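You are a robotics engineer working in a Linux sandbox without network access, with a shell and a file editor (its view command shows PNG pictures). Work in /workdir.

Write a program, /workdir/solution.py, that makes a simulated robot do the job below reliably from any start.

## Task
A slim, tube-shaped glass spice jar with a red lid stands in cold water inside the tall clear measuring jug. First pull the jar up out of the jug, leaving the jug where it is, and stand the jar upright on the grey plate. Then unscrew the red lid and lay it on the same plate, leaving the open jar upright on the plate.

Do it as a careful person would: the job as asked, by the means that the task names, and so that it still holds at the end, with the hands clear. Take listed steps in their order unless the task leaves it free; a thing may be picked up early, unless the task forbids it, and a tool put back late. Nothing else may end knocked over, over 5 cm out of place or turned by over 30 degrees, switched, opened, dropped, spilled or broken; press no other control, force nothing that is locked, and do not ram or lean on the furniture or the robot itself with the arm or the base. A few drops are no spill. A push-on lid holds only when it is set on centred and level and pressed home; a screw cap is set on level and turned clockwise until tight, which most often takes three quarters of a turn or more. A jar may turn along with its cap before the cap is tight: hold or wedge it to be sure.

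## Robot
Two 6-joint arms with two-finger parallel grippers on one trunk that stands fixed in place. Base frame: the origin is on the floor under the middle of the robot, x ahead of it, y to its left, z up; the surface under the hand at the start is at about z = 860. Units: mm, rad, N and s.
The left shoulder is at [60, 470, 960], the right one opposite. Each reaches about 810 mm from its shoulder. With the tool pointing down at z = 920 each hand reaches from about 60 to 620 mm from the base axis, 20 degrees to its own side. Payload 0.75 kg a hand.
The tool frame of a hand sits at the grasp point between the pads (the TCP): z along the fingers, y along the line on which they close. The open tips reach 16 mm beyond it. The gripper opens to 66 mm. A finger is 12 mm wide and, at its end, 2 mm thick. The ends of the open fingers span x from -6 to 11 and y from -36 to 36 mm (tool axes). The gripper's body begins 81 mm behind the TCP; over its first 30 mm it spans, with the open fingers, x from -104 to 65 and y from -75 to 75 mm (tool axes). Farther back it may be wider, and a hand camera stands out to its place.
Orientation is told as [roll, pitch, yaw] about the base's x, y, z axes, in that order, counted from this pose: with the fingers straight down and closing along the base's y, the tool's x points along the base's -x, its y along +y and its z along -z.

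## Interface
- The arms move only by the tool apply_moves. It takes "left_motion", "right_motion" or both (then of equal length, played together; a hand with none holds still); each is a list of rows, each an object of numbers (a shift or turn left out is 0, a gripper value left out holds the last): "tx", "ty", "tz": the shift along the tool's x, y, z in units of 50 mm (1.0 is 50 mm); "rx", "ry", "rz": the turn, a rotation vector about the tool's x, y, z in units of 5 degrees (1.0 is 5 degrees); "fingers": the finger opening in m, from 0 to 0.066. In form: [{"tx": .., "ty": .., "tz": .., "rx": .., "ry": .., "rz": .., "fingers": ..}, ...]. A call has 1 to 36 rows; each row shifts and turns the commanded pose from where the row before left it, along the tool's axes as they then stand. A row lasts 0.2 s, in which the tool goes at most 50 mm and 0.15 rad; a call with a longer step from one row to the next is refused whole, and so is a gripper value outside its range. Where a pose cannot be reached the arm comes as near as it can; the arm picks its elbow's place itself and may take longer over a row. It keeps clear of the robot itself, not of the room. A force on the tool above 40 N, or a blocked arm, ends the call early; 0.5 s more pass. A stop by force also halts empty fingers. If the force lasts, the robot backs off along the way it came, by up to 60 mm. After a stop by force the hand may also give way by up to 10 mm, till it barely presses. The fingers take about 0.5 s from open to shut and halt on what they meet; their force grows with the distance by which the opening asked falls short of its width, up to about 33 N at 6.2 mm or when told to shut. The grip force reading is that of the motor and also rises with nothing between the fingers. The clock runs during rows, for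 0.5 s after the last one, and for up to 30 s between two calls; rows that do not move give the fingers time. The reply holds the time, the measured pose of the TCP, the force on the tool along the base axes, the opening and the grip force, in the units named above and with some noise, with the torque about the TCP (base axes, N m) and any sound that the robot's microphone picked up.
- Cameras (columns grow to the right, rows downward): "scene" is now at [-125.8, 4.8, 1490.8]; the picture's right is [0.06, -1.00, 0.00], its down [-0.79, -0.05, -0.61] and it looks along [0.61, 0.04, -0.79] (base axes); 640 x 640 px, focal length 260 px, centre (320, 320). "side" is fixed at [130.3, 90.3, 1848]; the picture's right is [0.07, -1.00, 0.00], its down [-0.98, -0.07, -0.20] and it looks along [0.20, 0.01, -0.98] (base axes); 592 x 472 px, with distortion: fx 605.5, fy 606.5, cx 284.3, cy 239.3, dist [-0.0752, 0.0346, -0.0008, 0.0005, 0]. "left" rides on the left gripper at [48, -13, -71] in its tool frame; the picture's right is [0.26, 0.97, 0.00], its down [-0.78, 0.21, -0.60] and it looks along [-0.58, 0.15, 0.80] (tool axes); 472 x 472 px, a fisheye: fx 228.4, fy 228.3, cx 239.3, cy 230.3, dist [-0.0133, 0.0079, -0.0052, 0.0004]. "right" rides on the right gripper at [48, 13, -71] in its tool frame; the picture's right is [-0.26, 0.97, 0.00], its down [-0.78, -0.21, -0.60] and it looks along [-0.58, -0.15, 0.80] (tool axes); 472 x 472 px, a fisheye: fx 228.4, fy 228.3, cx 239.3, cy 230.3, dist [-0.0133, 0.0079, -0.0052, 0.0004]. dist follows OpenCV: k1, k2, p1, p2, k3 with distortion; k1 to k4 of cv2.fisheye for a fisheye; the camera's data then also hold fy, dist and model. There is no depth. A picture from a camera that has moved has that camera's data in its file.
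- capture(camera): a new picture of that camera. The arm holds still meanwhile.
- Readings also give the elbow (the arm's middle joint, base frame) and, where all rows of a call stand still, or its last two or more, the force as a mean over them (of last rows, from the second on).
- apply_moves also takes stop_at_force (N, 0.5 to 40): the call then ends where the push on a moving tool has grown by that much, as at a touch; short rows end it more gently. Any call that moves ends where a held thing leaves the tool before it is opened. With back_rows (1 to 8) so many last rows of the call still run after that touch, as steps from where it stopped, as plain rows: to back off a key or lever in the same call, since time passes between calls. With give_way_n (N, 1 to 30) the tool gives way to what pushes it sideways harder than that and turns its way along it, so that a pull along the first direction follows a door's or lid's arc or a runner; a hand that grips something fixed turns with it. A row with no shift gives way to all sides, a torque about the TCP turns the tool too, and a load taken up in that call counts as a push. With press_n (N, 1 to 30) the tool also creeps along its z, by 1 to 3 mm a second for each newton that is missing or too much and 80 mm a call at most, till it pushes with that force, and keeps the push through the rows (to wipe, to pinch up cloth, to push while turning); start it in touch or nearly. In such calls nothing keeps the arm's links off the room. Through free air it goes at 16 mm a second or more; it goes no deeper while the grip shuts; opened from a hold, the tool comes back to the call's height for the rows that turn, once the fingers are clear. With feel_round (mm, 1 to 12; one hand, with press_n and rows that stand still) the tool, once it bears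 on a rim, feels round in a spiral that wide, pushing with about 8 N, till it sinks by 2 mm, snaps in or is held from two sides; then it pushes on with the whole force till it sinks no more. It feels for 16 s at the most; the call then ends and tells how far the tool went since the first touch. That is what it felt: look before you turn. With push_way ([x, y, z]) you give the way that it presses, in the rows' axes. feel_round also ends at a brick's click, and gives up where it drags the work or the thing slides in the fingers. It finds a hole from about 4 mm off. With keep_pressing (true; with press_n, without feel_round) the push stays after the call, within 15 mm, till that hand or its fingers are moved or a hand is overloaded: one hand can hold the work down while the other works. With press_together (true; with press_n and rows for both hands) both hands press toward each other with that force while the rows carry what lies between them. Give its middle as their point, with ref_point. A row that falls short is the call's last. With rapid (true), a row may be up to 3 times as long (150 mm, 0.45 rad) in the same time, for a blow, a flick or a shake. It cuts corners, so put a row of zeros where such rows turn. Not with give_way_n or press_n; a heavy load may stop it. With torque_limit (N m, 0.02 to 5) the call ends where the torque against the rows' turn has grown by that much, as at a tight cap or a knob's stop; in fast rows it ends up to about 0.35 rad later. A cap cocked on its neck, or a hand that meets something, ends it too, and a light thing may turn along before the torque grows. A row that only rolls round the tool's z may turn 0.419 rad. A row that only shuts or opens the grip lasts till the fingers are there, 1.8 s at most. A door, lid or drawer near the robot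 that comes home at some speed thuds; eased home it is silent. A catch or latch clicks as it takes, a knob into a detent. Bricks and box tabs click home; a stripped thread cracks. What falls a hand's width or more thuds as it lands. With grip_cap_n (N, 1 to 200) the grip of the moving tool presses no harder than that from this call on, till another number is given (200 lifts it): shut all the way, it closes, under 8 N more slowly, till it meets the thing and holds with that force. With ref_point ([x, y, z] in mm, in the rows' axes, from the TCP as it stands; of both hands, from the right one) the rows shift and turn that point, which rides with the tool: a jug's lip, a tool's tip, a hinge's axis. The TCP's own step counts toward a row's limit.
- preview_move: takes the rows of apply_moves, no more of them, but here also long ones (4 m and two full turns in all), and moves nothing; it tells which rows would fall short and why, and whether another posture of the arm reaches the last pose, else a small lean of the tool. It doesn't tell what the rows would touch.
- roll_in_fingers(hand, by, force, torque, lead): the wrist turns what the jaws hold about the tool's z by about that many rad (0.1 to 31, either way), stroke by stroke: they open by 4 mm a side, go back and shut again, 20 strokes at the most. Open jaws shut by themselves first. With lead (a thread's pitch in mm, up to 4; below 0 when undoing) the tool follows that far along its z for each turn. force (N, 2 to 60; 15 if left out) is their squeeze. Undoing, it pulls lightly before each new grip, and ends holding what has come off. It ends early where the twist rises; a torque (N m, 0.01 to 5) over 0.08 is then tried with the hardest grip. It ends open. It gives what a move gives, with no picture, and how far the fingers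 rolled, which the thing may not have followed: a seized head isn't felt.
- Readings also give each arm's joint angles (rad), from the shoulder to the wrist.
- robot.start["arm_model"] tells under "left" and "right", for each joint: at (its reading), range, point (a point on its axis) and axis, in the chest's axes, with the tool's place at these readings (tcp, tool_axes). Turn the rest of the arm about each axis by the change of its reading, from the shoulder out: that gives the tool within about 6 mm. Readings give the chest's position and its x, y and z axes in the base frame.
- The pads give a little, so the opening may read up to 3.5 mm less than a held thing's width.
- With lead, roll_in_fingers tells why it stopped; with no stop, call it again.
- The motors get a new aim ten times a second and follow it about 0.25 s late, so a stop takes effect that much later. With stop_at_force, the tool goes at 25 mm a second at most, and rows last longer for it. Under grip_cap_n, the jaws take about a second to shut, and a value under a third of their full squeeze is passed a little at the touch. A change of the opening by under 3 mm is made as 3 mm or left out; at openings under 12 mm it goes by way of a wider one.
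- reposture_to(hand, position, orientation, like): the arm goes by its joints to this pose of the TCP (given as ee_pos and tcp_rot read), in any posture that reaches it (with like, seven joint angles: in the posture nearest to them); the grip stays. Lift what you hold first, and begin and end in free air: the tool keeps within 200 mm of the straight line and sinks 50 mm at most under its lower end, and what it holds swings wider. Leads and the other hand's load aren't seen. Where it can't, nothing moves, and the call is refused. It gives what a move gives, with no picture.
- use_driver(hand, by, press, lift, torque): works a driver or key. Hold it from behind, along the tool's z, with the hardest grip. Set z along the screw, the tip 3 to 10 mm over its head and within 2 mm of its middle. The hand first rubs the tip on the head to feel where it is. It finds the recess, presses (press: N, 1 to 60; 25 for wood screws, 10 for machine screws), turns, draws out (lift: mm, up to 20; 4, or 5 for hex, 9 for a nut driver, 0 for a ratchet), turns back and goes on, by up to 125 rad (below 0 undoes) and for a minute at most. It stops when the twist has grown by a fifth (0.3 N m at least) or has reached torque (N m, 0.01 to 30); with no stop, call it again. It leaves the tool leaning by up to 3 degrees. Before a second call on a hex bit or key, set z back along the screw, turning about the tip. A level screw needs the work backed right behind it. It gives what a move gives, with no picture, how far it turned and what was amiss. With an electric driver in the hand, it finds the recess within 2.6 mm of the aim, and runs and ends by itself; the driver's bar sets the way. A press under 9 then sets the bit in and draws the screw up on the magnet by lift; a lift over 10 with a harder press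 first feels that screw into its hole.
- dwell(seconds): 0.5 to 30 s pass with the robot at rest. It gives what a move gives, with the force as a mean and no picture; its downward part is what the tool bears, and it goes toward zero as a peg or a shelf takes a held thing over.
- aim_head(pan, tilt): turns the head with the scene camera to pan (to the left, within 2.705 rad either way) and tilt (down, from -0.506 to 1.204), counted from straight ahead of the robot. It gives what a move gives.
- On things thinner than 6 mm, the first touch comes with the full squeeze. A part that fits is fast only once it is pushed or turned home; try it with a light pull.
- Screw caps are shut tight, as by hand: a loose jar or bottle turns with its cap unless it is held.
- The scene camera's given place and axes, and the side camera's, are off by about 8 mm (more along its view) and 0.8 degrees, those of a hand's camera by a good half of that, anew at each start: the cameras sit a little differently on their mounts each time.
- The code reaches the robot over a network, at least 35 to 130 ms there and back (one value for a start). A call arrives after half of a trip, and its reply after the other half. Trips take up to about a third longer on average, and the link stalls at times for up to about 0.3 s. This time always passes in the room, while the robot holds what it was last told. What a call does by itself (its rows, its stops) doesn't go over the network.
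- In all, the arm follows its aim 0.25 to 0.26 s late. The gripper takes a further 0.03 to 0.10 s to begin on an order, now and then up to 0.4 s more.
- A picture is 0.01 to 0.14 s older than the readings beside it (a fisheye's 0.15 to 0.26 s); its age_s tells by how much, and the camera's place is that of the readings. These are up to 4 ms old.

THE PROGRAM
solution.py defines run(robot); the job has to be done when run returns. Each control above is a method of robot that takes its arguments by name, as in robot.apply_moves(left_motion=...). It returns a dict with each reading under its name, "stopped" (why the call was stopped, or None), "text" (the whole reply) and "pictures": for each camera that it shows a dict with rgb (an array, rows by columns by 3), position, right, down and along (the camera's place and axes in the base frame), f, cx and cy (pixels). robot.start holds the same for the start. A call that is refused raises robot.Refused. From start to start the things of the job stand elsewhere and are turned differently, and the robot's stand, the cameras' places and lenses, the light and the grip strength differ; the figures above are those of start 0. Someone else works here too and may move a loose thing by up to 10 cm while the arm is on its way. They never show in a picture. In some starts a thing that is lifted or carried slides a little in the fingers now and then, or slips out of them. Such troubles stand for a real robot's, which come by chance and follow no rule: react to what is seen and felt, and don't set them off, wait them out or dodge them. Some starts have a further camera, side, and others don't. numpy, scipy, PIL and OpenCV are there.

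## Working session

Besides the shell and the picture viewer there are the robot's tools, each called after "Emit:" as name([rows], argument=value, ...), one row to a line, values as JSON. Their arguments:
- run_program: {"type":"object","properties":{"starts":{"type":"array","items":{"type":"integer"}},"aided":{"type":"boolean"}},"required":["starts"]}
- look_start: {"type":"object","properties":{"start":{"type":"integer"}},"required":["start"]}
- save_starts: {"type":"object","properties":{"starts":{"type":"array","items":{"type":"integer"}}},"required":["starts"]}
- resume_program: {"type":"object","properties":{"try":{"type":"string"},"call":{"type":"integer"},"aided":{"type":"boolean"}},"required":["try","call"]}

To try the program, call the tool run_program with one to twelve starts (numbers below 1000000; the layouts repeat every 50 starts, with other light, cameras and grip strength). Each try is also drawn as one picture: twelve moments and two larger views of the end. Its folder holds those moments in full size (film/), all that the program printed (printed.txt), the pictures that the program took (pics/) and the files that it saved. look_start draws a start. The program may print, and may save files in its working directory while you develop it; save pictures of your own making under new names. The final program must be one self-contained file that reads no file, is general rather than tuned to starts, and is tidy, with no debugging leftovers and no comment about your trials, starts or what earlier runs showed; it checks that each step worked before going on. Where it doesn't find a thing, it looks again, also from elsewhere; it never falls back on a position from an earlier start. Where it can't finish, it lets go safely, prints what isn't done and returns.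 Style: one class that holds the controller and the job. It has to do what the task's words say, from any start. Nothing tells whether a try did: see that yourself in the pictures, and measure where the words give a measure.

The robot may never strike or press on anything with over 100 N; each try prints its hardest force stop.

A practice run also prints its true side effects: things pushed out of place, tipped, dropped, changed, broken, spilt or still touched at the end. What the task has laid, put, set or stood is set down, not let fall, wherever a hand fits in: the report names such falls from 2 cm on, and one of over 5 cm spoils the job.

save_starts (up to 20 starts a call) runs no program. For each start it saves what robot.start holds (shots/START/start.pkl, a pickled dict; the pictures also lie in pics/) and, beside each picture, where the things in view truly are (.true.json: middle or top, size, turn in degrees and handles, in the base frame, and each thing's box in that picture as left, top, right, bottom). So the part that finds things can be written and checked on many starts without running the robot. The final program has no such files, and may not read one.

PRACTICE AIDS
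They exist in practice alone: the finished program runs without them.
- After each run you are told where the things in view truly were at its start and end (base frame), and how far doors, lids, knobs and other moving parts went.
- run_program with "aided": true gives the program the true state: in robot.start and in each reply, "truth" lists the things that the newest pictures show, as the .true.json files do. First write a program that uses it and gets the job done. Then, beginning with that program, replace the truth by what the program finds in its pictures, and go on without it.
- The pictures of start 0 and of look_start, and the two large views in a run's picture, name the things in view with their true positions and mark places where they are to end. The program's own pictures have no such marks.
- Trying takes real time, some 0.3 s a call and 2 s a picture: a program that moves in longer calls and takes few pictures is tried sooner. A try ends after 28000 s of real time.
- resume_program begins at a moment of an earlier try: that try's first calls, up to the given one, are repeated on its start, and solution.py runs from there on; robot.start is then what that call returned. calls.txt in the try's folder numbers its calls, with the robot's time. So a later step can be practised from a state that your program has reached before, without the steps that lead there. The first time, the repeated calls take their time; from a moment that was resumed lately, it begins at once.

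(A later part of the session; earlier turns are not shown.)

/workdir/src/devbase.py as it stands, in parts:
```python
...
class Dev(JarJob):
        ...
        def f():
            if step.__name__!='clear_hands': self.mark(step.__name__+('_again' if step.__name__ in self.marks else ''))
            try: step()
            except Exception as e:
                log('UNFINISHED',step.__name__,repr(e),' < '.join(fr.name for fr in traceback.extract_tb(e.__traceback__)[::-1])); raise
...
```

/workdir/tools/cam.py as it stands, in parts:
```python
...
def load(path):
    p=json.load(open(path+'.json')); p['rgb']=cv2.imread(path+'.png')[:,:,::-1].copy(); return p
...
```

```bash
cd /workdir && cat src/job.py
```

```text
    def survey(self):
        """Views of the counter: from the fixed cameras, then from the free hands at several places."""
        for camera in self.fixed_cameras:
            yield self.look(camera)
        for x, y in ((340, 220), (340, 40), (430, 130)):
            for hand in HANDS:
                point = np.array([x, y * self.arm[hand].side, 1150.0])
                if not self.arm[hand].load and norm((point - self.pose(self.arm[hand].other)[0])[:2]) > 220:
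                    self.withdraw(hand)
                    self.settle(hand, *self.from_above(hand, point), within=10, step=35.0)
                    view = self.look(hand)
                    self.withdraw(hand)
                    yield view

    def find_plate(self):
        for view in self.survey():
            plate = self.see_plate(view, WORK_AREA, WORK_RADIUS, least_share=0.45)
            if plate is not None:
                self.plate, self.plate_lost = plate, False
                return
        raise Unfinished("the plate is not found")

    def hover(self, hand, point):
        """A view of a point from above, with the hand clear of the jug and the jar."""
        above = at_height(point, JUG_RIM_Z + 72 + 15 * self.failures) - self.outward(hand, point) * 25
        self.settle(hand, *self.from_above(hand, self.drawn_in(hand, above, 470)), within=8, step=35.0)
        return self.look(hand)

    def find(self, spot, z):
        """Bring the nearest free hand over what spot finds at a height: that hand, the lid's top and its axis, or None."""
        for view in self.survey():
            guess = spot(view, at_height(WORK_AREA, z), WORK_RADIUS)
            if guess:
                hand = self.worker if self.lid_off else self.nearest_hand(guess[0])
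                seen = spot(self.hover(hand, guess[0]), at_height(guess[0], z), 150)
                if seen:
                    return hand, *seen
                self.withdraw(hand)

    # ---- Holding

    def gripping(self, hand):
        return 28 < self.opening(hand) < 46

    def grip(self, hand, top, axis, height=JAR_HEIGHT, widest=46.0):
        self.fingers(hand, 0)
        if not self.gripping(hand) or self.opening(hand) > widest:
            raise Unfinished(f"the {hand} hand has no clean grip")
        self.arm[hand].load_height = height
        self.note_load(hand, top, axis)

    def note_load(self, hand, top, axis):
        position, axes = self.pose(hand)
        self.arm[hand].load = axes.T @ (top - position), axes.T @ axis

    def held(self, hand):
        position, axes = self.pose(hand)
        top, axis = self.arm[hand].load
        return position + axes @ top, axes @ axis

    def let_go(self, hand, width=66):
        self.arm[hand].load = None
        self.fingers(hand, width)

    def check_lid(self, hand):
        """Make sure that the lid is in the hand, and note where it has slid to."""
        if not self.gripping(hand):
            raise Unfinished(f"the {hand} hand has lost its load")
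        top, axis = self.held(hand)
        seen = self.see_lid(self.look(hand), [(top - axis * slide, axis) for slide in (0, 12, 24)])
        if seen:
            self.note_load(hand, *seen)

    def check_jar(self, hand):
        """Note how the jar has slid and swivelled between the pads of a hand that holds it from the side."""
        view, (position, axes), (top, axis) = self.look(hand), self.pose(hand), self.arm[hand].load
        length = (top[0] - PAD_X) / axis[0]
        grips = [position + axes @ [PAD_X, 0, top[2] - axis[2] * length + depth] for depth in (-4, 0, 4)]
        ways = [axes @ turn([0, -pitch, 0]) @ unit(axis * [1, skew, 1])
                for pitch in np.arange(-0.2, 0.5, 0.05) for skew in (0, 0.5, 1)]
        jars = [(grip + way * (length - slide), way) for grip in grips for way in ways for slide in range(-8, 30, 2)]
        scores = red_edge(view, np.array([outline(view, *jar, LID + SPICE) for jar in jars]), 4 * COMPASS)
        if scores.max() > 0.08:
            self.note_load(hand, *jars[scores.argmax()])

    def way_in(self, hand, point):
        """The heading in which a hand comes at a point. One that points sideways swerves until it clears the jug."""
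        for swerve in np.arange(0, 0.7, 0.05) * self.arm[hand].side:
            heading = turn(UP * swerve) @ self.outward(hand, point)
            if not self.sideways(hand) or norm((point - 140 * heading - self.jug)[:2]) > 170:
                break
        return heading

    def carrying(self, hand, foot, heading=None):
        """The pose that has the load's foot at a place, as upright as the arm's reach and the camera's housing allow."""
        top, axis = self.arm[hand].load
        heading = self.way_in(hand, foot) if heading is None else heading
        upright = leaning(heading, 0) @ leaning(np.cross([0, 1, 0], axis), 0, axis).T
        tool_point = top - axis * self.arm[hand].load_height
        clearance = (upright @ (CAMERA_CORNER - tool_point))[2]
        if clearance < 16:
            upright = turn(np.cross(UP, heading) * min((16 - clearance) / 100, 0.25)) @ upright
        return self.reaching(hand, foot, upright, tool_point)

    def foot(self, hand):
        top, axis = self.held(hand)
        return top - axis * self.arm[hand].load_height

    def carry(self, hand, foot, within=8.0):
        """Carry the load to a place, staying at its height for as long as the arm is not stretched."""
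        near = self.drawn_in(hand, at_height(foot, max(self.foot(hand)[2], foot[2])), 470)
        self.settle(hand, *self.carrying(hand, foot), within, via=[self.carrying(hand, near)])

    def lift(self, hand, way=UP):
        """Raise the load straight up until its foot is above the jug's rim."""
        foot, axes = self.foot(hand), self.pose(hand)[1]
        tool_point = axes.T @ (foot - self.pose(hand)[0])
        places = foot + np.outer((0.15, 0.45, 0.75, 1), way * (CARRY_Z - foot[2]))
        path = [self.reaching(hand, place, axes, tool_point) for place in places]
        self.settle(hand, *path[-1], within=10, step=15.0, via=path[:-1])

    def close_in(self, hand, top, axes, pose_at, stages):
        """Lower the open fingers round the lid, aiming anew from a picture at each stage. Gives its top and axis."""
        across = pose_at(top)[1][:, 1]
        way = unit(axes[0] - across * (axes[0] @ across))
        for height, within, width in stages:
            for _ in range(3):
                self.settle(hand, *pose_at(top + way * height), within, 20.0 if height > 60 else 10.0)
                if abs(self.opening(hand) - width) > 3:
                    self.fingers(hand, width)
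                expected, seen = top, self.see_lid(self.look(hand), [(top, axis) for axis in axes])
                if seen is None:
                    raise Unfinished("the lid is not where it was")
                top = seen[0]
                if norm(top - expected) < max(7, height / 5):
                    break
        return seen

    def pick_up(self, hand, top, depth, height=JAR_HEIGHT):
        """Take the jar, or the loose lid, from above with the pads at a depth under its top, and lift it."""
        farthest = self.plate + self.outward(hand, self.plate) * 35 + UP * 75
        lean = np.arccos(min(-self.from_above(hand, farthest)[1][2, 2], 1.0))
        top, _ = self.close_in(hand, top, [UP], lambda point: self.from_above(hand, point, lean), ((68, 5, 60), (22, 2, 60)))
        self.ease_to(hand, *self.from_above(hand, top - UP * depth, lean))
        self.grip(hand, top, UP, height)
        self.lift(hand)
        self.check_lid(hand)

    def look_into_jug(self, hand, top):
        """A view into the jug, the lid's top, and how far that lies off the jug's middle."""
        self.settle(hand, *self.from_above(hand, top + UP * 68, JUG_LEAN), within=5)
        view = self.look(hand)
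        seen = self.spot_lid(view, top, 150)
        water = seen and self.see_water(view, seen[0])
        if water is None:
            raise Unfinished("the jar is not seen in the jug")
        top = seen[0]
        if self.plumb is None:
            self.plumb = unit(top - water) if norm((top - water)[:2]) < 10 else UP
        self.jug = water + self.plumb * (WATER_DEPTH - JAR_HEIGHT)
        return view, top, at_height(top - water - self.plumb * WATER_DEPTH, 0)

    def way_into_jug(self, hand, top, axis, offset):
        """The tool's axes with which the fingers keep as far as may be from the jug's wall, and square to the lid."""
        def cost(tool):
            position, axes = self.reaching(hand, top, tool)
            spokes = position + corners @ axes.T - (top - offset)
            backward, askew = axis @ axes[:, 0] + 0.06, abs(axis @ axes[:, 1]) - 0.1
            return norm(np.cross(spokes, self.plumb)).max() + 400 * max(backward, 0) + 25 * max(askew, 0)

        corners = np.vstack([(FINGER_CORNERS + [0, 23, 0]) * [1, side, 1] for side in (-1, 1)])
        headings = [turn(UP * roll) @ self.outward(hand, top) for roll in np.linspace(-2.7, 2.7, 55)]
        return min((leaning(heading, lean, self.plumb) for heading in headings for lean in (0, 0.1, 0.2, 0.3)), key=cost)

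    def pull_out(self, hand, top):
        """Take the jar by its lid, with the fingers narrow and clear of the jug's wall, and lift it out."""
        def pose_at(point):
            return self.reaching(hand, point - tool[:, 0] * (tool[:, 0] @ offset) / 7, tool)

        view, top, offset = self.look_into_jug(hand, top)
        if norm(offset) < 6:
            axes, stages = [self.plumb], ((26, 3, 53), (20, 2, 48), (10, 2, 43))
            tool = leaning(self.outward(hand, top), JUG_LEAN, self.plumb)
        else:
            axes = [unit(self.plumb + offset * tilt) for tilt in (0, 0.012, 0.018)]
            stages = (100, 8, 46), (62, 3, 46), (32, 2, 46), (23, 1.5, 46)
            tool = self.way_into_jug(hand, top, max(axes, key=lambda a: self.fit_red(view, top, a, LID, 8)[2]), offset)
            self.move(hand, [self.from_above(hand, top + UP * 100)])
        top, axis = self.close_in(hand, top, axes, pose_at, stages)
        self.ease_to(hand, *pose_at(top + self.plumb * (2.5 + 5 * abs(tool[:, 0] @ self.plumb))))
        self.grip(hand, top, axis, widest=40.5)
        self.check_lid(hand)
        if self.arm[hand].load[0][2] > 7.5:
            self.arm[hand].load = None
            raise Unfinished("the fingers have too little of the lid")
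        self.lift(hand, unit(self.plumb - offset / 200))
        self.move(hand, [self.carrying(hand, self.foot(hand))])
        self.check_lid(hand)

    def grip_body(self, hand, top, axis, pose_at):
        """Come at the jar across its axis, aiming anew from a picture at two distances, and grip it."""
        for back, within, spread in ((85, 5, 50.0), (45, 2, 10.0)):
            self.settle(hand, *pose_at(top, axis, back), within, 15.0)
            seen = self.see_jar(self.look(hand), top, axis, spread)
            if seen is None:
                raise Unfinished(f"the {hand} hand does not see the jar")
            top, axis = seen
        self.ease_to(hand, *pose_at(top, axis, 0))
        self.grip(hand, top, axis)

    def pick_up_fallen(self, hand, top, axis):
        """Take the lying jar by its middle, with the tips toward its foot and the hand away from the jug, and lift it."""
        def pose_at(top, axis, back):
            point = top - axis * 48
            to_jug = at_height(self.jug - point, 0)
            shaft = unit(UP - unit(to_jug) * np.clip((210 - norm(to_jug)) / 150, 0, 0.25))
            lean = np.clip(shaft @ axis - 0.22, -0.3, 0)
            return self.reaching(hand, point + UP * (back + 3), leaning(heading, lean, shaft))

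        outward = self.outward(hand, top - axis * 48)
        heading = turn(UP * np.clip(np.arctan2(np.cross(outward, axis)[2], outward @ axis), -2.85, 2.85)) @ outward
        self.move(hand, [pose_at(top, axis, 170)])
        self.grip_body(hand, top, axis, pose_at)
        self.lift(hand)

    def turn_upright(self, hand):
        """Swing a hand that has picked up the lying jar from pointing down to pointing sideways."""
        heading = self.outward(hand, BEFORE_CHEST)
        self.move(hand, [self.turning_pose(hand, BEFORE_CHEST)])
        self.swing(hand, BEFORE_CHEST - heading * 70 + UP * 60, leaning(heading, 1.35))
        self.check_jar(hand)

    def share(self, giver, height, pitch):
        """Hold the jar before the chest, and let the other hand grip its body from the side."""
        def pose_at(top, axis, back):
            point = top - axis * (JAR_HEIGHT - height)
            axes = leaning(self.outward(hand, point), np.pi / 2 - pitch, axis)
            return point - axes @ [PAD_X, 0, back], axes

        hand = self.arm[giver].other
        foot = BEFORE_CHEST + [0, 60 * self.arm[giver].side, 0]
        heading = -self.outward(hand, foot)
        self.move(giver, [self.carrying(giver, foot + UP * 80 - heading * 110, heading)])
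        self.move(hand, [self.turning_pose(hand, foot)], 35.0)
        self.swing(hand, *pose_at(foot + UP * JAR_HEIGHT, UP, 115))
        self.settle(giver, *self.carrying(giver, foot, heading), within=5)
        self.check_lid(giver)
        self.grip_body(hand, *self.held(giver), pose_at)

    def set_down(self, hand, spot, width=66):
        """Lower the load in small steps until it is held up from below, and let go."""
        position, axes = self.carrying(hand, spot)
        heights = [np.inf, np.inf]
        for asked in np.arange(33, -37, -3.0):
            self.move(hand, [(position + UP * asked, axes)], 3.5)
            heights.append(self.pose(hand)[0][2] - position[2])
            if heights[-1] - asked > (4 if heights[-3] - heights[-1] < 1.2 else 13):
                self.move(hand, [(position + UP * (heights[-1] - 1), axes)], 3.5)
                return self.let_go(hand, width)
        raise Unfinished("nothing is felt under the load")

    def follow_plate(self, view):
        plate = self.see_plate(view, self.plate)
        if plate is None:
            self.plate_lost = True
            raise Unfinished("the plate is not where it was")
        self.plate = plate

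    def find_plate_anew(self, hand):
        """If the plate was lost from sight, draw the load back out of the cameras' way and search for it."""
        if self.plate_lost:
            self.carry(hand, self.drawn_in(hand, at_height(self.foot(hand), CARRY_Z), 330))
            self.find_plate()

    def lookout(self, hand):
        """The place for the load's foot from which the hand's camera sees the plate past the load."""
        for back in range(130, -20, -10):
            foot = self.plate - self.outward(hand, self.plate) * back + UP * (183 - self.arm[hand].load_height)
            position, axes = self.carrying(hand, foot)
            way = axes.T @ (self.plate - position) - CAMERA_PLACE
            if way[0] > -0.22 * way[2]:
                break
        return foot

    def place_from_above(self, hand, choose_spot, width=66):
        """Set the load down on the plate, at the spot that choose_spot gives once the plate has been seen."""
        self.carry(hand, self.lookout(hand))
        spot = None
        for _ in range(4):
            self.follow_plate(self.look(hand))
            aimed_at, spot = spot, choose_spot()
            self.settle(hand, *self.carrying(hand, spot + UP * 38), within=2.5, step=15.0)
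            if aimed_at is not None and norm(spot - aimed_at) < 20:
                return self.set_down(hand, spot, width)
        raise Unfinished("the plate does not keep still")

    def place_from_side(self, hand):
        """Stand the jar on the middle of the plate, steered by a fixed camera that sees both."""
        for camera, place in self.fixed_cameras.items():
            sight = place - self.plate
            self.settle(hand, *self.carrying(hand, self.plate + sight / sight[2] * (JAR_HEIGHT + 45) - UP * JAR_HEIGHT), within=8)
            self.check_jar(hand)
            view, top = self.look(camera), self.held(hand)[0]
            plate, lids = self.see_plate(view, self.plate), self.red_blobs(view, top, 75)
            if plate is not None and lids:
                break
        else:
            self.plate_lost = True
            raise Unfinished("no camera sees both the jar and the plate")
        for _ in range(3):
            self.plate, spot = plate, plate + top - lids[0]
            self.settle(hand, *self.carrying(hand, spot + UP * 38), within=3, step=15.0)
            plate = self.see_plate(self.look(camera), plate)
            if plate is None or norm(plate - self.plate) < 12:
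                return self.set_down(hand, spot)
        raise Unfinished("the plate does not keep still")

    def inspect(self, height, within):
        """Look at the plate from above: the view, and the top of the lid that is expected at a height over it."""
        view = self.hover(self.worker, self.plate)
        self.follow_plate(view)
        seen = self.spot_lid(view, self.plate + UP * height, within)
        if seen is None:
            raise Unfinished("the lid is not seen over the plate's floor")
        return view, seen[0]

    # ---- The job

    def reaches_plate_upright(self, hand):
        if self.sideways(hand) or self.distance(hand, self.plate) > 680:
            return False
        return (self.carrying(hand, self.plate)[1] @ self.arm[hand].load[1])[2] > np.cos(0.06)

    def fetch_jar(self):
        """Take the jar out of the jug, or from wherever it has slipped to. Gives the hand that has it."""
        self.find_plate()
        found = self.find(self.spot_jar, JUG_FLOOR_Z + JAR_HEIGHT)
        if not found:
            raise Unfinished("the jar is not found")
        hand, top, axis = found
        if axis[2] < 0.5:
            self.pick_up_fallen(hand, top, axis)
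        elif self.jug is not None and norm((top - self.jug)[:2]) > 110:
            self.pick_up(hand, top, depth=-3)
        else:
            self.pull_out(hand, top)
        return hand

    def stand_jar(self):
        """Pull the jar out of the jug and stand it on the plate, by way of the other hand if the plate is too far."""
        hand = next((hand for hand in HANDS if self.arm[hand].load), None) or self.fetch_jar()
        if self.held(hand)[1][2] < 0.5:
            self.turn_upright(hand)
        self.find_plate_anew(hand)
        if self.reaches_plate_upright(hand):
            self.place_from_above(hand, lambda: self.plate - self.outward(hand, self.plate) * 10)
        else:
            if not self.sideways(hand):
                self.share(hand, height=53, pitch=0.27)
                self.let_go(hand)
                self.withdraw(hand)
                hand = self.arm[hand].other
            self.place_from_side(hand)
        self.withdraw(hand)
        self.worker = self.nearest_hand(self.plate)
        self.holder = self.arm[self.worker].other
        self.jar_on_plate()

    def jar_on_plate(self):
        """The top of the jar that stands on the plate. Where it is not seen so, it has to be stood there again."""
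        self.stood = False
        top = self.inspect(JAR_HEIGHT, 48)[1]
        self.stood = True
        return top

    def seated_top(self):
        """Where the worker finds the lid's top on the jar in the holder's hand."""
        return self.held(self.holder)[0] + self.seat.offset

    def hold_jar(self):
        """Get the jar into the holder's hand, and note the pose in which the worker can take it back."""
        worker, holder = self.worker, self.holder
        if not self.arm[worker].load:
            self.pick_up(worker, self.jar_on_plate(), BODY_DEPTH)
        self.share(worker, height=30, pitch=0.03)
        (top, axis), axes = self.held(worker), self.pose(worker)[1]
        self.seat = SimpleNamespace(offset=top - self.held(holder)[0], axis=axis, axes=axes)
        self.let_go(worker, 60)
        top, _ = self.close_in(worker, top, [axis], lambda point: pads_at(point, axes), [(10, 2, 56)])
        self.seat.offset = top - self.held(holder)[0]

    def loosen_lid(self):
        """Turn the lid loose, but not off, while the other hand holds the jar."""
        if not self.stood:
            self.stand_jar()
        hand = self.worker
        if not self.arm[self.holder].load:
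            self.hold_jar()
        self.let_go(hand, 56)
        top, axis = self.seated_top(), self.seat.axis
        square = leaning(self.outward(hand, top), 0, axis)
        wound = square @ turn([0, 0, LOOSENING / 2])
        self.move(hand, [(top + axis * 35, axes) for axes in (self.pose(hand)[1], square, wound)])
        top, _ = self.close_in(hand, top, [axis], lambda point: (point, wound), [(20, 2, 56), (3, 2, 56)])
        self.grip(hand, top, axis, LID_HEIGHT)
        position, axes = self.pose(hand)
        path = [(position + axis * THREAD_PITCH * angle / (2 * np.pi), axes @ turn([0, 0, -angle]))
                for angle in np.linspace(0, LOOSENING, 4)]
        self.move(hand, path)
        self.let_go(hand)
        self.loosened = True
        self.move(hand, [(top + axis * 45, axes) for _, axes in path[:1:-1]], 10.0)

    def take_back(self):
        """The worker takes the jar out of the holder's hand, gripping it below its shoulder."""
        worker, holder, axis, axes = self.worker, self.holder, self.seat.axis, self.seat.axes
        if not self.arm[worker].load:
            top = self.seated_top()
            self.fingers(worker, 66)
            self.move(worker, [pads_at(top + axis * 60, axes)])
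            top, _ = self.close_in(worker, top, [axis], lambda point: pads_at(point, axes), [(20, 2, 66)])
            self.settle(worker, *pads_at(top - axis * BODY_DEPTH, axes), step=10.0)
            self.grip(worker, top, axis)
        self.let_go(holder)
        self.back_off(holder)
        self.lift(worker)
        self.withdraw(holder)
        self.check_lid(worker)

    def jar_spot(self):
        """The jar's last place lies beyond the plate's middle, which leaves the near side to the lid."""
        return self.plate + self.outward(self.worker, self.plate) * JAR_OFF_CENTRE

    def return_jar(self):
        """Get the jar to its last place on the plate. Gives its top."""
        hand = self.worker
        if self.arm[self.holder].load:
            self.take_back()
        for _ in range(3):
            if self.arm[hand].load:
                self.find_plate_anew(hand)
                self.place_from_above(hand, self.jar_spot)
                self.rise(hand)
            top = self.jar_on_plate()
            if norm((top - self.jar_spot())[:2]) < 16:
                return top
            self.pick_up(hand, top, BODY_DEPTH)
        raise Unfinished("the jar does not stay where it is set down")

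    def turn_lid(self, top, by):
        """Turn the loose lid by one stroke round its axis. A light push keeps the jar from turning along."""
        def pose_at(top):
            heading = turn(UP * -by / 2) @ self.outward(hand, top)
            return self.reaching(hand, top - UP * 7, leaning(heading, lean), (PAD_X, 0, 9))

        hand = self.worker
        for lean in np.arange(LID_LEAN, 0.8, 0.02):
            if pose_at(top + UP * 10)[1][2, 2] < 0.001 - np.cos(lean):
                break
        stages = [(65, 5, 56), (20, 2, 56)] if self.pose(hand)[0][2] > top[2] + 40 else [(20, 2, 56)]
        top, _ = self.close_in(hand, top, [UP], pose_at, stages)
        self.ease_to(hand, *pose_at(top))
        self.grip(hand, top, UP, LID_HEIGHT)
        (position, axes), spoke = self.arm[hand].aim, self.pose(hand)[0] - top
        spins = [turn(UP * angle) for angle in np.linspace(0, by, 15)]
        rows = self.rows(hand, [(position - spoke + spin @ spoke, spin @ axes) for spin in spins], 10.0)
        self.play(hand, rows, press_n=PRESS, push_way=(-axes[2]).tolist())
        self.forget_aim(hand)
        return top

    def under_lid(self, hand, spread=0):
        """The detail in the pixels that show the jar's wall while it is on the held lid, at shifts within a spread."""
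        view, (top, axis) = self.look(hand), self.held(hand)
        facing = np.argsort(norm(ring(top, 20, axis) - view.position))[:24]
        uv = project(view, np.vstack([ring(top - axis * depth, 20, axis)[facing] for depth in range(30, 96, 2)]))
        span, light = np.arange(-spread, spread + 1), np.log(view.grey + 30)
        shifts = np.stack(np.meshgrid(span, span), -1).reshape(-1, 1, 2)
        return sample(light - cv2.GaussianBlur(light, (0, 0), 4), uv + shifts)

    def lift_lid(self):
        """Lift the lid straight off the neck and draw it aside. Gives whether the jar has stayed behind."""
        hand = self.worker
        before, (position, axes) = self.under_lid(hand), self.pose(hand)
        for height in range(25, 86, 10):
            self.move(hand, [self.reaching(hand, position + UP * height, axes, np.zeros(3))], 4.0)
            if self.pose(hand)[0][2] > position[2] + 28:
                break
        else:
            raise Unfinished("the hand does not rise")
        self.move(hand, [(position + UP * (height + 10) - self.outward(hand, position) * 65, axes)], 8.0)
        return np.corrcoef(before, self.under_lid(hand, 6))[0, 1:].max() < 0.5

    def unscrew(self):
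        """Turn the loosened lid off the standing jar."""
        if self.arm[self.worker].load and self.arm[self.worker].load_height == LID_HEIGHT:
            self.let_go(self.worker, 56)
            self.rise(self.worker)
        if not self.stood:
            self.stand_jar()
        if not self.loosened:
            self.loosen_lid()
        hand, top = self.worker, self.turn_lid(self.return_jar(), STROKE)
        for _ in range(2):
            self.let_go(hand, 56)
            top = self.turn_lid(top, STROKE)
        self.jar_offset, self.lid_off = at_height(top - self.plate, 0), True
        if not self.lift_lid():
            self.lid_off = self.loosened = False
            foot = top - UP * LID_HEIGHT
            self.carry(hand, foot + UP * 38, within=3)
            self.set_down(hand, foot)
            raise Unfinished("the jar comes along with its lid")

    def lid_spot(self):
        return self.plate + self.jar_offset - self.outward(self.worker, self.plate) * LID_FROM_JAR

    def lay_lid(self):
        hand = self.worker
        if not self.arm[hand].load:
            found = self.find(self.spot_lid, PLATE_FLOOR_Z + LID_HEIGHT)
            if not found:
                raise Unfinished("the lid is not found")
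            self.pick_up(hand, found[1], -3, LID_HEIGHT)
        self.check_lid(hand)
        self.find_plate_anew(hand)
        self.place_from_above(hand, self.lid_spot, 50)
        self.rise(hand)
        self.inspect(LID_HEIGHT, 70)

    def leave_open_jar(self):
        view, _ = self.inspect(LID_HEIGHT, 70)
        if not self.sees_mouth(view, self.plate + self.jar_offset + UP * JAR_HEIGHT):
            raise Unfinished("the open jar is not seen standing on the plate")
        self.withdraw(self.worker)

    def clear_hands(self):
        """Find out what each hand still holds, and take the empty ones out of the way."""
        self.call("dwell", seconds=1.0)
        for hand in sorted(HANDS, key=self.sideways):
            if self.arm[hand].load and not self.gripping(hand):
                self.arm[hand].load = None
            if not self.arm[hand].load:
                if self.state[hand + "_gripper_force"] > 2:
                    self.fingers(hand, np.clip(self.opening(hand) + 8, 46, 66))
                self.withdraw(hand)
                self.fingers(hand, 66)

    def put_down(self):
        """Set down whatever is still held: back into the jug, or else on the plate."""
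        if self.seat and self.arm[self.holder].load and not self.lid_off:
            self.let_go(self.worker)
        for hand in sorted(HANDS, key=self.sideways):
            if self.arm[hand].load:
                if self.seat and hand == self.holder:
                    self.take_back()
                    hand = self.worker
                spot = self.plate + self.outward(hand, self.plate) * (-32 if self.arm[hand].load_height == LID_HEIGHT else 25)
                if not self.sideways(hand):
                    spot = spot if self.worker else self.jug
                    self.lift(hand)
                    self.carry(hand, at_height(spot, CARRY_Z))
                self.carry(hand, spot + UP * 38, within=3)
                self.set_down(hand, spot, 53)
                self.withdraw(hand)

    def attempt(self, step, tries):
        for failures in range(tries):
            self.failures = failures
            try:
                step()
                return True
            except (Unfinished, self.robot.Refused) as trouble:
                print(f"Trouble in {step.__name__}: {trouble}")
                if step != self.clear_hands:
                    self.attempt(self.clear_hands, 2)
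        return False

    def run(self):
        steps = {"pull the jar out and stand it on the plate": self.stand_jar,
                 "loosen the lid": self.loosen_lid,
                 "unscrew the lid": self.unscrew,
                 "lay the lid on the plate": self.lay_lid,
                 "leave the open jar upright on the plate": self.leave_open_jar}
        for hand in HANDS:
            self.make_view(hand, self.robot.start["pictures"][hand])
        self.attempt(self.clear_hands, 2)
        for done, step in enumerate(steps.values()):
            if not self.attempt(step, 6):
                print("Not done: " + "; ".join(list(steps)[done:]) + ".")
                if not self.attempt(self.put_down, 2):
                    print("A hand may still hold something: it found no safe place to let go.")
                return
        print("Done: the open jar and its lid are on the plate.")
```

```bash
cd /workdir && cat tools/t_wb.py && cat src/devbase.py && cat src/full.py && cat tools/brief.sh && ls | head -100 && ls tries 2>/dev/null | tail -20
```

```text
import sys,glob,re,pickle,cv2,json,numpy as np
sys.path.insert(0,'src'); from whole import *
from types import SimpleNamespace as NS
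from multiprocessing import Pool
def red(rgb):
    r,g,b=np.moveaxis(rgb,-1,0)
    return np.maximum(r-g-np.maximum(g-b,0)-8*np.maximum(b-g,0),0)/(r+40)
def cast(rgb,q=50):
    p=rgb.reshape(-1,3)[::7]; m=p.max(1); p=p[(p.min(1)>90)&(m<250)&(np.ptp(p,axis=1)<0.3*m)]
    p=p[p[:,1]>=np.percentile(p[:,1],q)]
    return np.median(p/p[:,1:2],0)
def one(d):
    out=[]
    try: L=open(d+'/log.txt').read().split('\n'); rec=pickle.load(open(d+'/log.pkl','rb'))
    except Exception: return out
    fs=[f for f in sorted(glob.glob(d+'/pics/*.png')) if not f.split('/')[-1].startswith('000')]
    if len(fs)!=len(rec): return out
    first={f.split('_')[-1][:-4]:cast(cv2.imread(f)[...,::-1].astype(np.float32)) for f in glob.glob(d+'/pics/000_*.png')}
    best={}
    for l in L:
        m=re.match(r'  look #(\d+)',l)
        if m: last=int(m.group(1))
        m=re.match(r'     red \w+ .* -> \[(.*?)\] \[(.*?)\] (\S+)',l)
        if m and float(m.group(3))>0.75 and np.abs(np.array(m.group(2).split(),float)).max()<6:
            t=np.array(m.group(1).split(),float)
            if norm(t-rec[last]['T']['lid']['centre'])<40: best[last]=t
    for i,top in best.items():
        r=rec[i]; j=JarJob.__new__(JarJob); j.state=r['state']; j.arm={h:NS(**a) for h,a in pickle.loads(r['arm']).items()}
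        p=json.load(open(fs[i][:-4]+'.json')); p['rgb']=cv2.imread(fs[i])[...,::-1]
        if 'f' not in p: p['f']=p['fx']
        v=j.make_view(r['camera'],p); raw=cv2.GaussianBlur(p['rgb'].astype(np.float32),(0,0),0.8)
        m=np.zeros(raw.shape[:2],np.uint8); cv2.fillConvexPoly(m,outline(v,top,UP,LID).round().astype(np.int32),1)
        big=cv2.dilate(m,np.ones((61,61),np.uint8))>0; m=(cv2.erode(m,np.ones((3,3),np.uint8))>0)&(v.hidden==0)
        mat=~big&(raw[...,0]-raw[...,1]>60)&(raw[...,2]>raw[...,1]-3)
        if m.sum()<20: continue
        row=[]
        for c in (np.ones(3),first[r['camera']]/[1.015,1,0.98],cast(raw)/[1.015,1,0.98],cast(raw,75)/[1.015,1,0.98]):
            R=red(raw/c); row+=[np.percentile(R[m],20),np.median(R[m]),np.median(R[mat]) if mat.sum()>200 else np.nan]
        out.append((d,i,r['camera'] in HANDS,row))
    return out
if __name__=='__main__':
    ds=[d for n in sys.argv[1:] for d in sorted(glob.glob(f'runs/{n}_start*'))]
    with Pool(6) as P: R=sum(P.map(one,ds),[])
    pickle.dump(R,open('out/wb.pkl','wb'))
    for hand in (True,False):
        A=np.array([r[3] for r in R if r[2]==hand]); print('hand' if hand else 'fixed',len(A))
        for k,n in enumerate(('raw','first','each50','each75')):
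            print(' ',n,'p20',np.percentile(A[:,3*k],[0,0.5,2,10,50]).round(2),'med',np.percentile(A[:,3*k+1],[0,0.5,2,10,50]).round(2),'mat',np.nanpercentile(A[:,3*k+2],[50,90,98,100]).round(2))


np.set_printoptions(suppress=True,precision=1,linewidth=220)
import pickle,traceback
LOG=open('log.txt','w')
def log(*a): print(*a,file=LOG,flush=True)
def deg(v): return np.degrees(v[:2])
class Dev(JarJob):
    known=('stopped','text','time','pictures','truth','stops so far')
    def __init__(self,robot,resume=None):
        self.rec=[]; self.T={}; self.tag=''; self.n=0; self.marks={}; self.npic=0
        if resume:
            self.__dict__.update(pickle.loads(pickle.load(open('/workdir/runs/'+resume[0]+'/marks.pkl','rb'))[resume[1]])); self.robot=robot
        else: super().__init__(robot)
        self.take(robot.start)
    def mark(self,name):
        self.state={k:x for k,x in self.state.items() if k not in('pictures','text','truth')}
        self.marks[name]=pickle.dumps({k:v for k,v in vars(self).items() if k not in('robot','marks','rec')}); pickle.dump(self.marks,open('marks.pkl','wb')); log('== MARK',name,'call',self.n,'t',self.state['time']); self.tag=name
    def take(self,r):
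        for t in r.get('truth') or []:
            old=self.T.get(t['name'])
            if old and t['name'] in('measuring jug','side plate') and np.linalg.norm(np.subtract(old['centre'],t['centre']))>1.5: log('   MOVED',t['name'],old['centre'],t['centre'],t['yaw'])
            self.T[t['name']]=t
    def call(self,control,**a):
        r=super().call(control,**a); self.take(r); self.n+=1
        if r.get('stopped'): log('   STOP',self.n,r['stopped'])
        for k,x in r.items():
            if k not in self.known and not k.startswith(('left_','right_','chest','head','stopped')) and 'joints allow' not in k and x is not None: log('   KEY',k,x)
        if control=='roll_in_fingers':
            for h in HANDS: self.show('roll',h)
        return r
    def play(self,hand,rows,**k):
        super().play(hand,rows,**k)
        if getattr(self,'goal',None) is not None: self.errs.append(self.pose(hand)[0]-self.goal)
    def settle(self,hand,position,*a,**k):
        self.goal=position; self.errs=[]
        try: super().settle(hand,position,*a,**k)
        finally: self.goal=None
        log('   settle',hand[0],position,*self.errs,'lead',self.arm[hand].lead)
    def look(self,camera):
        r=self.robot.capture(camera=camera); self.take(r); v=self.make_view(camera,r['pictures'][camera]); self.n+=1
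        self.rec.append(dict(camera=camera,state={k:x for k,x in self.state.items() if k not in('pictures','text','truth')},tag=self.tag,T=dict(self.T),arm=pickle.dumps({h:vars(a) for h,a in self.arm.items()})))
        pickle.dump(self.rec,open('log.pkl','wb')); log(f'  look #{len(self.rec)-1}',camera,self.tr())
        return v
    def tr(self):
        return ('rel %.0f '%((self.T['lid']['yaw']-self.T['saffron jar']['yaw'])%360) if 'lid' in self.T and 'saffron jar' in self.T else '')+' | '.join(f"{n[-3:]} {np.array(self.T[n]['centre'],int)} t{self.T[n]['tilt']} y{self.T[n]['yaw']:.0f}" for n in('lid','saffron jar') if n in self.T)
    def show(self,tag,h):
        p,R=self.pose(h)
        log('  ',tag,h,self.state['time'],p,'z',R[:,2]*57.3,'F',self.state[h+'_contact_force'],'T',self.state[h+'_ft_torque'],'op',self.opening(h),self.state[h+'_gripper_force'],self.tr())
    def fit_red(self,view,top,axis,*a,**k):
        r=super().fit_red(view,top,axis,*a,**k); log('     red',view.camera,top,deg(axis),'->',r[0],deg(r[1]),f'{r[2]:.2f}'); return r
    def fit_plate(self,view,c):
        r=super().fit_plate(view,c); self.pf.append(r); return r
    def set_down(self,hand,spot,*a):
        self.sd=[]; z=self.carrying(hand,spot)[0][2]
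        try: super().set_down(hand,spot,*a)
        finally:
            log('   down',hand,' '.join(f'{c-z:.0f}/{p-z:.1f}/{f:.0f}' for c,p,f in self.sd[-8:-1] )); self.sd=None
    def move(self,hand,path,*a):
        super().move(hand,path,*a)
        if getattr(self,'sd',None) is not None: self.sd.append((path[-1][0][2],self.pose(hand)[0][2],self.state[hand+'_contact_force'][2]))
    def see_plate(self,view,*a,**k):
        self.pf=[]; r=super().see_plate(view,*a,**k); 
        log('     plate',view.camera,r,[round(float(f[1]),2) for f in self.pf],'true',self.T.get('side plate',{}).get('centre')); return r
    def see_water(self,view,top):
        r=super().see_water(view,top); log('     water',None if r is None else r-top); return r
    def ease_to(self,hand,position,*a,**k):
        self.goal=position; self.errs=[]
        try: super().ease_to(hand,position,*a,**k)
        finally: self.goal=None
        log('   ease',hand[0],position,*self.errs,'lead',self.arm[hand].lead)
    def turn_lid(self,*a):
        r=super().turn_lid(*a); self.show('stroke',self.worker); return r
    def return_jar(self):
        r=super().return_jar(); self.mark('returned'); return r
    def under_lid(self,hand,*a):
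        r=super().under_lid(hand,*a); self.show('under',hand)
        if a: log('     UNDER std %.3f ncc %.2f'%(r.std(),np.corrcoef(self.ul,r)[0,1:].max()))
        else: self.ul=r; log('     UNDER std %.3f'%r.std())
        return r
    def rise(self,hand):
        self.show('rise',hand); super().rise(hand)
    def grip(self,hand,*a,**k):
        try: super().grip(hand,*a,**k)
        finally: self.show('grip',hand)
    def let_go(self,hand,*a):
        self.show('before',hand); super().let_go(hand,*a); self.show('let go',hand)
    def calibrate(self,v):
        super().calibrate(v); log('cal',v.camera,self.arm[v.camera].calibrated,self.arm[v.camera].camera_place)
    def attempt(self,step,tries):
        def f():
            if step.__name__!='clear_hands': self.mark(step.__name__+('_again' if step.__name__ in self.marks else ''))
            try: step()
            except Exception as e:
                log('UNFINISHED',step.__name__,repr(e),' < '.join(fr.name for fr in traceback.extract_tb(e.__traceback__)[::-1])); raise
        f.__name__=step.__name__
        return super().attempt(step if step.__name__=='clear_hands' else f,tries)
def stages(robot,names,resume=None):
    j=Dev(robot,resume); go=not resume
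    for n in names:
        go=go or n==resume[1]
        try:
            if go: j.mark(n); getattr(j,n)()
        except Exception as e: log('UNFINISHED',repr(e),traceback.format_exc()[-600:]); print('UNFINISHED',n,repr(e)); return j
    j.mark('end'); return j
def resumed(robot,runno,mark):
    import glob
    p=[t for t in robot.start['truth'] if t['name']=='side plate'][0]['centre']; best=None
    for d in glob.glob(f'/workdir/runs/{runno}_start*'):
        m=pickle.load(open(d+'/marks.pkl','rb'))
        if mark in m:
            s=pickle.loads(m[mark]); e=abs(s['state']['time']-robot.start['time'])+norm(np.subtract(s['T']['side plate']['centre'],p))
            if best is None or e<best[0]: best=e,d.split('/')[-1]
    j=Dev(robot,(best[1],mark)); j.state.update(robot.start); log('resumed',best); return j
def run(robot):
    j=Dev(robot); j.run(); j.mark('end')
for d in runs/$1_start*; do echo "== $d $(tail -1 $d/log.txt | cut -c1-60) | $(tail -1 $d/printed.txt | cut -c1-100)"; grep -h "UNFIN\|STOP\|KEY\|MOVED" $d/log.txt | cut -c1-${2:-200}; done
__pycache__
mk.sh
out
pics
runs
shots
solution.py
src
start0
tools
```

```bash
cd /workdir && python3 - <<'E'
import pickle,numpy as np,collections
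R=pickle.load(open('out/wb.pkl','rb'))
bad=[r for r in R if r[2] and r[3][7]<0.1]
print(len(bad),len(R))
c=collections.Counter(r[0] for r in bad); print(c)
for r in bad[:40]: print(r[0],r[1],np.round(r[3],2))
E
```

```text
63 1287
Counter({'runs/037_start3303': 2, 'runs/037_start3505': 2, 'runs/037_start3606': 2, 'runs/037_start3909': 2, 'runs/037_start4111': 2, 'runs/040_start70113': 2, 'runs/040_start70214': 2, 'runs/040_start70416': 2, 'runs/040_start70517': 2, 'runs/040_start70618': 2, 'runs/040_start70921': 2, 'runs/041_start81224': 2, 'runs/041_start81325': 2, 'runs/041_start81426': 2, 'runs/041_start81527': 2, 'runs/041_start82032': 2, 'runs/041_start82234': 2, 'runs/054_start110101': 2, 'runs/054_start110203': 2, 'runs/054_start110607': 2, 'runs/054_start110708': 2, 'runs/054_start110910': 2, 'runs/054_start111011': 2, 'runs/054_start111139': 2, 'runs/037_start3000': 1, 'runs/037_start3101': 1, 'runs/037_start3202': 1, 'runs/037_start3707': 1, 'runs/037_start3808': 1, 'runs/037_start4010': 1, 'runs/040_start70012': 1, 'runs/040_start70719': 1, 'runs/040_start70820': 1, 'runs/041_start81628': 1, 'runs/041_start81931': 1, 'runs/041_start82133': 1, 'runs/054_start110304': 1, 'runs/054_start110506': 1, 'runs/054_start110809': 1})
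runs/037_start3000 21 [0.04 0.08  nan 0.01 0.05  nan 0.02 0.06  nan 0.02 0.06  nan]
runs/037_start3101 20 [0.05 0.11 0.22 0.01 0.07 0.08 0.02 0.07 0.07 0.02 0.07 0.09]
runs/037_start3202 22 [0.03 0.07  nan 0.02 0.06  nan 0.03 0.07  nan 0.03 0.07  nan]
runs/037_start3303 20 [0.   0.05 0.26 0.01 0.07 0.08 0.   0.06 0.15 0.   0.06 0.2 ]
runs/037_start3303 21 [0.   0.03 0.27 0.01 0.05 0.09 0.   0.04 0.17 0.   0.04 0.22]
runs/037_start3505 20 [0.   0.04 0.27 0.   0.05 0.3  0.01 0.06 0.12 0.01 0.06 0.17]
runs/037_start3505 21 [0.   0.02 0.27 0.   0.03 0.3  0.01 0.04 0.13 0.01 0.04 0.19]
runs/037_start3606 20 [0.   0.02 0.25 0.01 0.08 0.12 0.01 0.08 0.12 0.   0.07 0.19]
runs/037_start3606 21 [0.   0.   0.24 0.01 0.03 0.12 0.01 0.03 0.13 0.   0.03 0.19]
runs/037_start3707 22 [0.02 0.07 0.08 0.01 0.06 0.19 0.02 0.06 0.09 0.01 0.06 0.1 ]
runs/037_start3808 28 [0.01 0.04 0.07 0.01 0.05 0.04 0.01 0.04 0.07 0.01 0.04 0.08]
runs/037_start3909 21 [0.   0.08 0.24 0.   0.08 0.27 0.   0.09 0.16 0.   0.09 0.18]
runs/037_start3909 22 [0.   0.06 0.25 0.   0.07 0.28 0.01 0.07 0.18 0.01 0.07 0.21]
runs/037_start4010 21 [0.   0.02 0.42 0.   0.02 0.37 0.   0.03 0.18 0.   0.02 0.25]
runs/037_start4111 20 [0.   0.03 0.34 0.   0.03 0.32 0.   0.05 0.17 0.   0.04 0.25]
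runs/037_start4111 21 [0.   0.03 0.35 0.   0.04 0.33 0.01 0.05 0.15 0.   0.04 0.21]
runs/040_start70012 41 [0.   0.04 0.24 0.   0.05 0.28 0.   0.05 0.14 0.   0.05 0.16]
runs/040_start70113 21 [0.   0.05 0.15 0.   0.05 0.23 0.   0.06 0.09 0.   0.07 0.12]
runs/040_start70113 22 [0.   0.03 0.15 0.   0.04 0.22 0.01 0.05 0.11 0.01 0.05 0.14]
runs/040_start70214 21 [0.   0.06 0.22 0.   0.06 0.26 0.01 0.07 0.11 0.01 0.07 0.14]
runs/040_start70214 22 [0.   0.05 0.21 0.   0.04 0.25 0.01 0.05 0.11 0.01 0.05 0.13]
runs/040_start70416 21 [0.   0.03 0.27 0.   0.05 0.24 0.   0.06 0.13 0.   0.06 0.16]
runs/040_start70416 22 [0.   0.   0.26 0.   0.02 0.24 0.   0.03 0.14 0.   0.03 0.18]
runs/040_start70517 21 [0.   0.07 0.2  0.   0.08 0.22 0.01 0.08 0.13 0.01 0.08 0.21]
runs/040_start70517 22 [0.   0.04 0.19 0.   0.05 0.22 0.01 0.06 0.12 0.01 0.05 0.17]
runs/040_start70618 21 [0.02 0.09 0.11 0.02 0.1  0.18 0.02 0.09 0.11 0.02 0.1  0.15]
runs/040_start70618 22 [0.01 0.05 0.11 0.   0.04 0.18 0.01 0.04 0.12 0.   0.04 0.16]
runs/040_start70719 22 [0.02 0.06 0.22 0.   0.04 0.26 0.01 0.05 0.11 0.01 0.05 0.13]
runs/040_start70820 22 [0.02 0.06 0.4  0.   0.04 0.28 0.01 0.05 0.13 0.01 0.05 0.16]
runs/040_start70921 21 [0.   0.05 0.16 0.01 0.06 0.2  0.02 0.06 0.04 0.02 0.06 0.06]
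runs/040_start70921 22 [0.   0.04 0.16 0.01 0.05 0.19 0.02 0.06 0.06 0.01 0.05 0.11]
runs/041_start81224 21 [0.01 0.07 0.13 0.02 0.07 0.02 0.02 0.07 0.08 0.02 0.08 0.11]
runs/041_start81224 22 [0.   0.04 0.13 0.02 0.06 0.01 0.01 0.05 0.08 0.01 0.05 0.11]
runs/041_start81325 21 [0.02 0.07 0.16 0.01 0.05 0.22 0.01 0.05 0.17 0.01 0.05 0.18]
runs/041_start81325 22 [0.03 0.07 0.16 0.01 0.07 0.22 0.01 0.06 0.17 0.01 0.06 0.19]
runs/041_start81426 17 [0.01 0.05  nan 0.02 0.06  nan 0.03 0.07  nan 0.02 0.07  nan]
runs/041_start81426 18 [0.   0.04  nan 0.01 0.05  nan 0.02 0.06  nan 0.02 0.06  nan]
runs/041_start81527 21 [0.   0.03 0.27 0.   0.04 0.25 0.   0.05 0.12 0.   0.05 0.17]
runs/041_start81527 22 [0.   0.03 0.27 0.   0.04 0.25 0.01 0.04 0.12 0.   0.04 0.18]
runs/041_start81628 17 [0.   0.06 0.31 0.   0.07 0.19 0.01 0.09 0.08 0.01 0.09 0.09]
```

```bash
cd /workdir && python3 - <<'E'
import pickle,numpy as np,glob,cv2
R=pickle.load(open('out/wb.pkl','rb'))
bad=[r for r in R if r[2] and r[3][7]<0.1 and '054' in r[0]]
ims=[]
for r in bad[:8]:
    fs=[f for f in sorted(glob.glob(r[0]+'/pics/*.png')) if not f.split('/')[-1].startswith('000')]
    ims.append(cv2.resize(cv2.imread(fs[r[1]]),(400,400)))
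cv2.imwrite('out/m.png',np.vstack([np.hstack(ims[:4]),np.hstack(ims[4:8])]))
E
```

```text
(no output)
```

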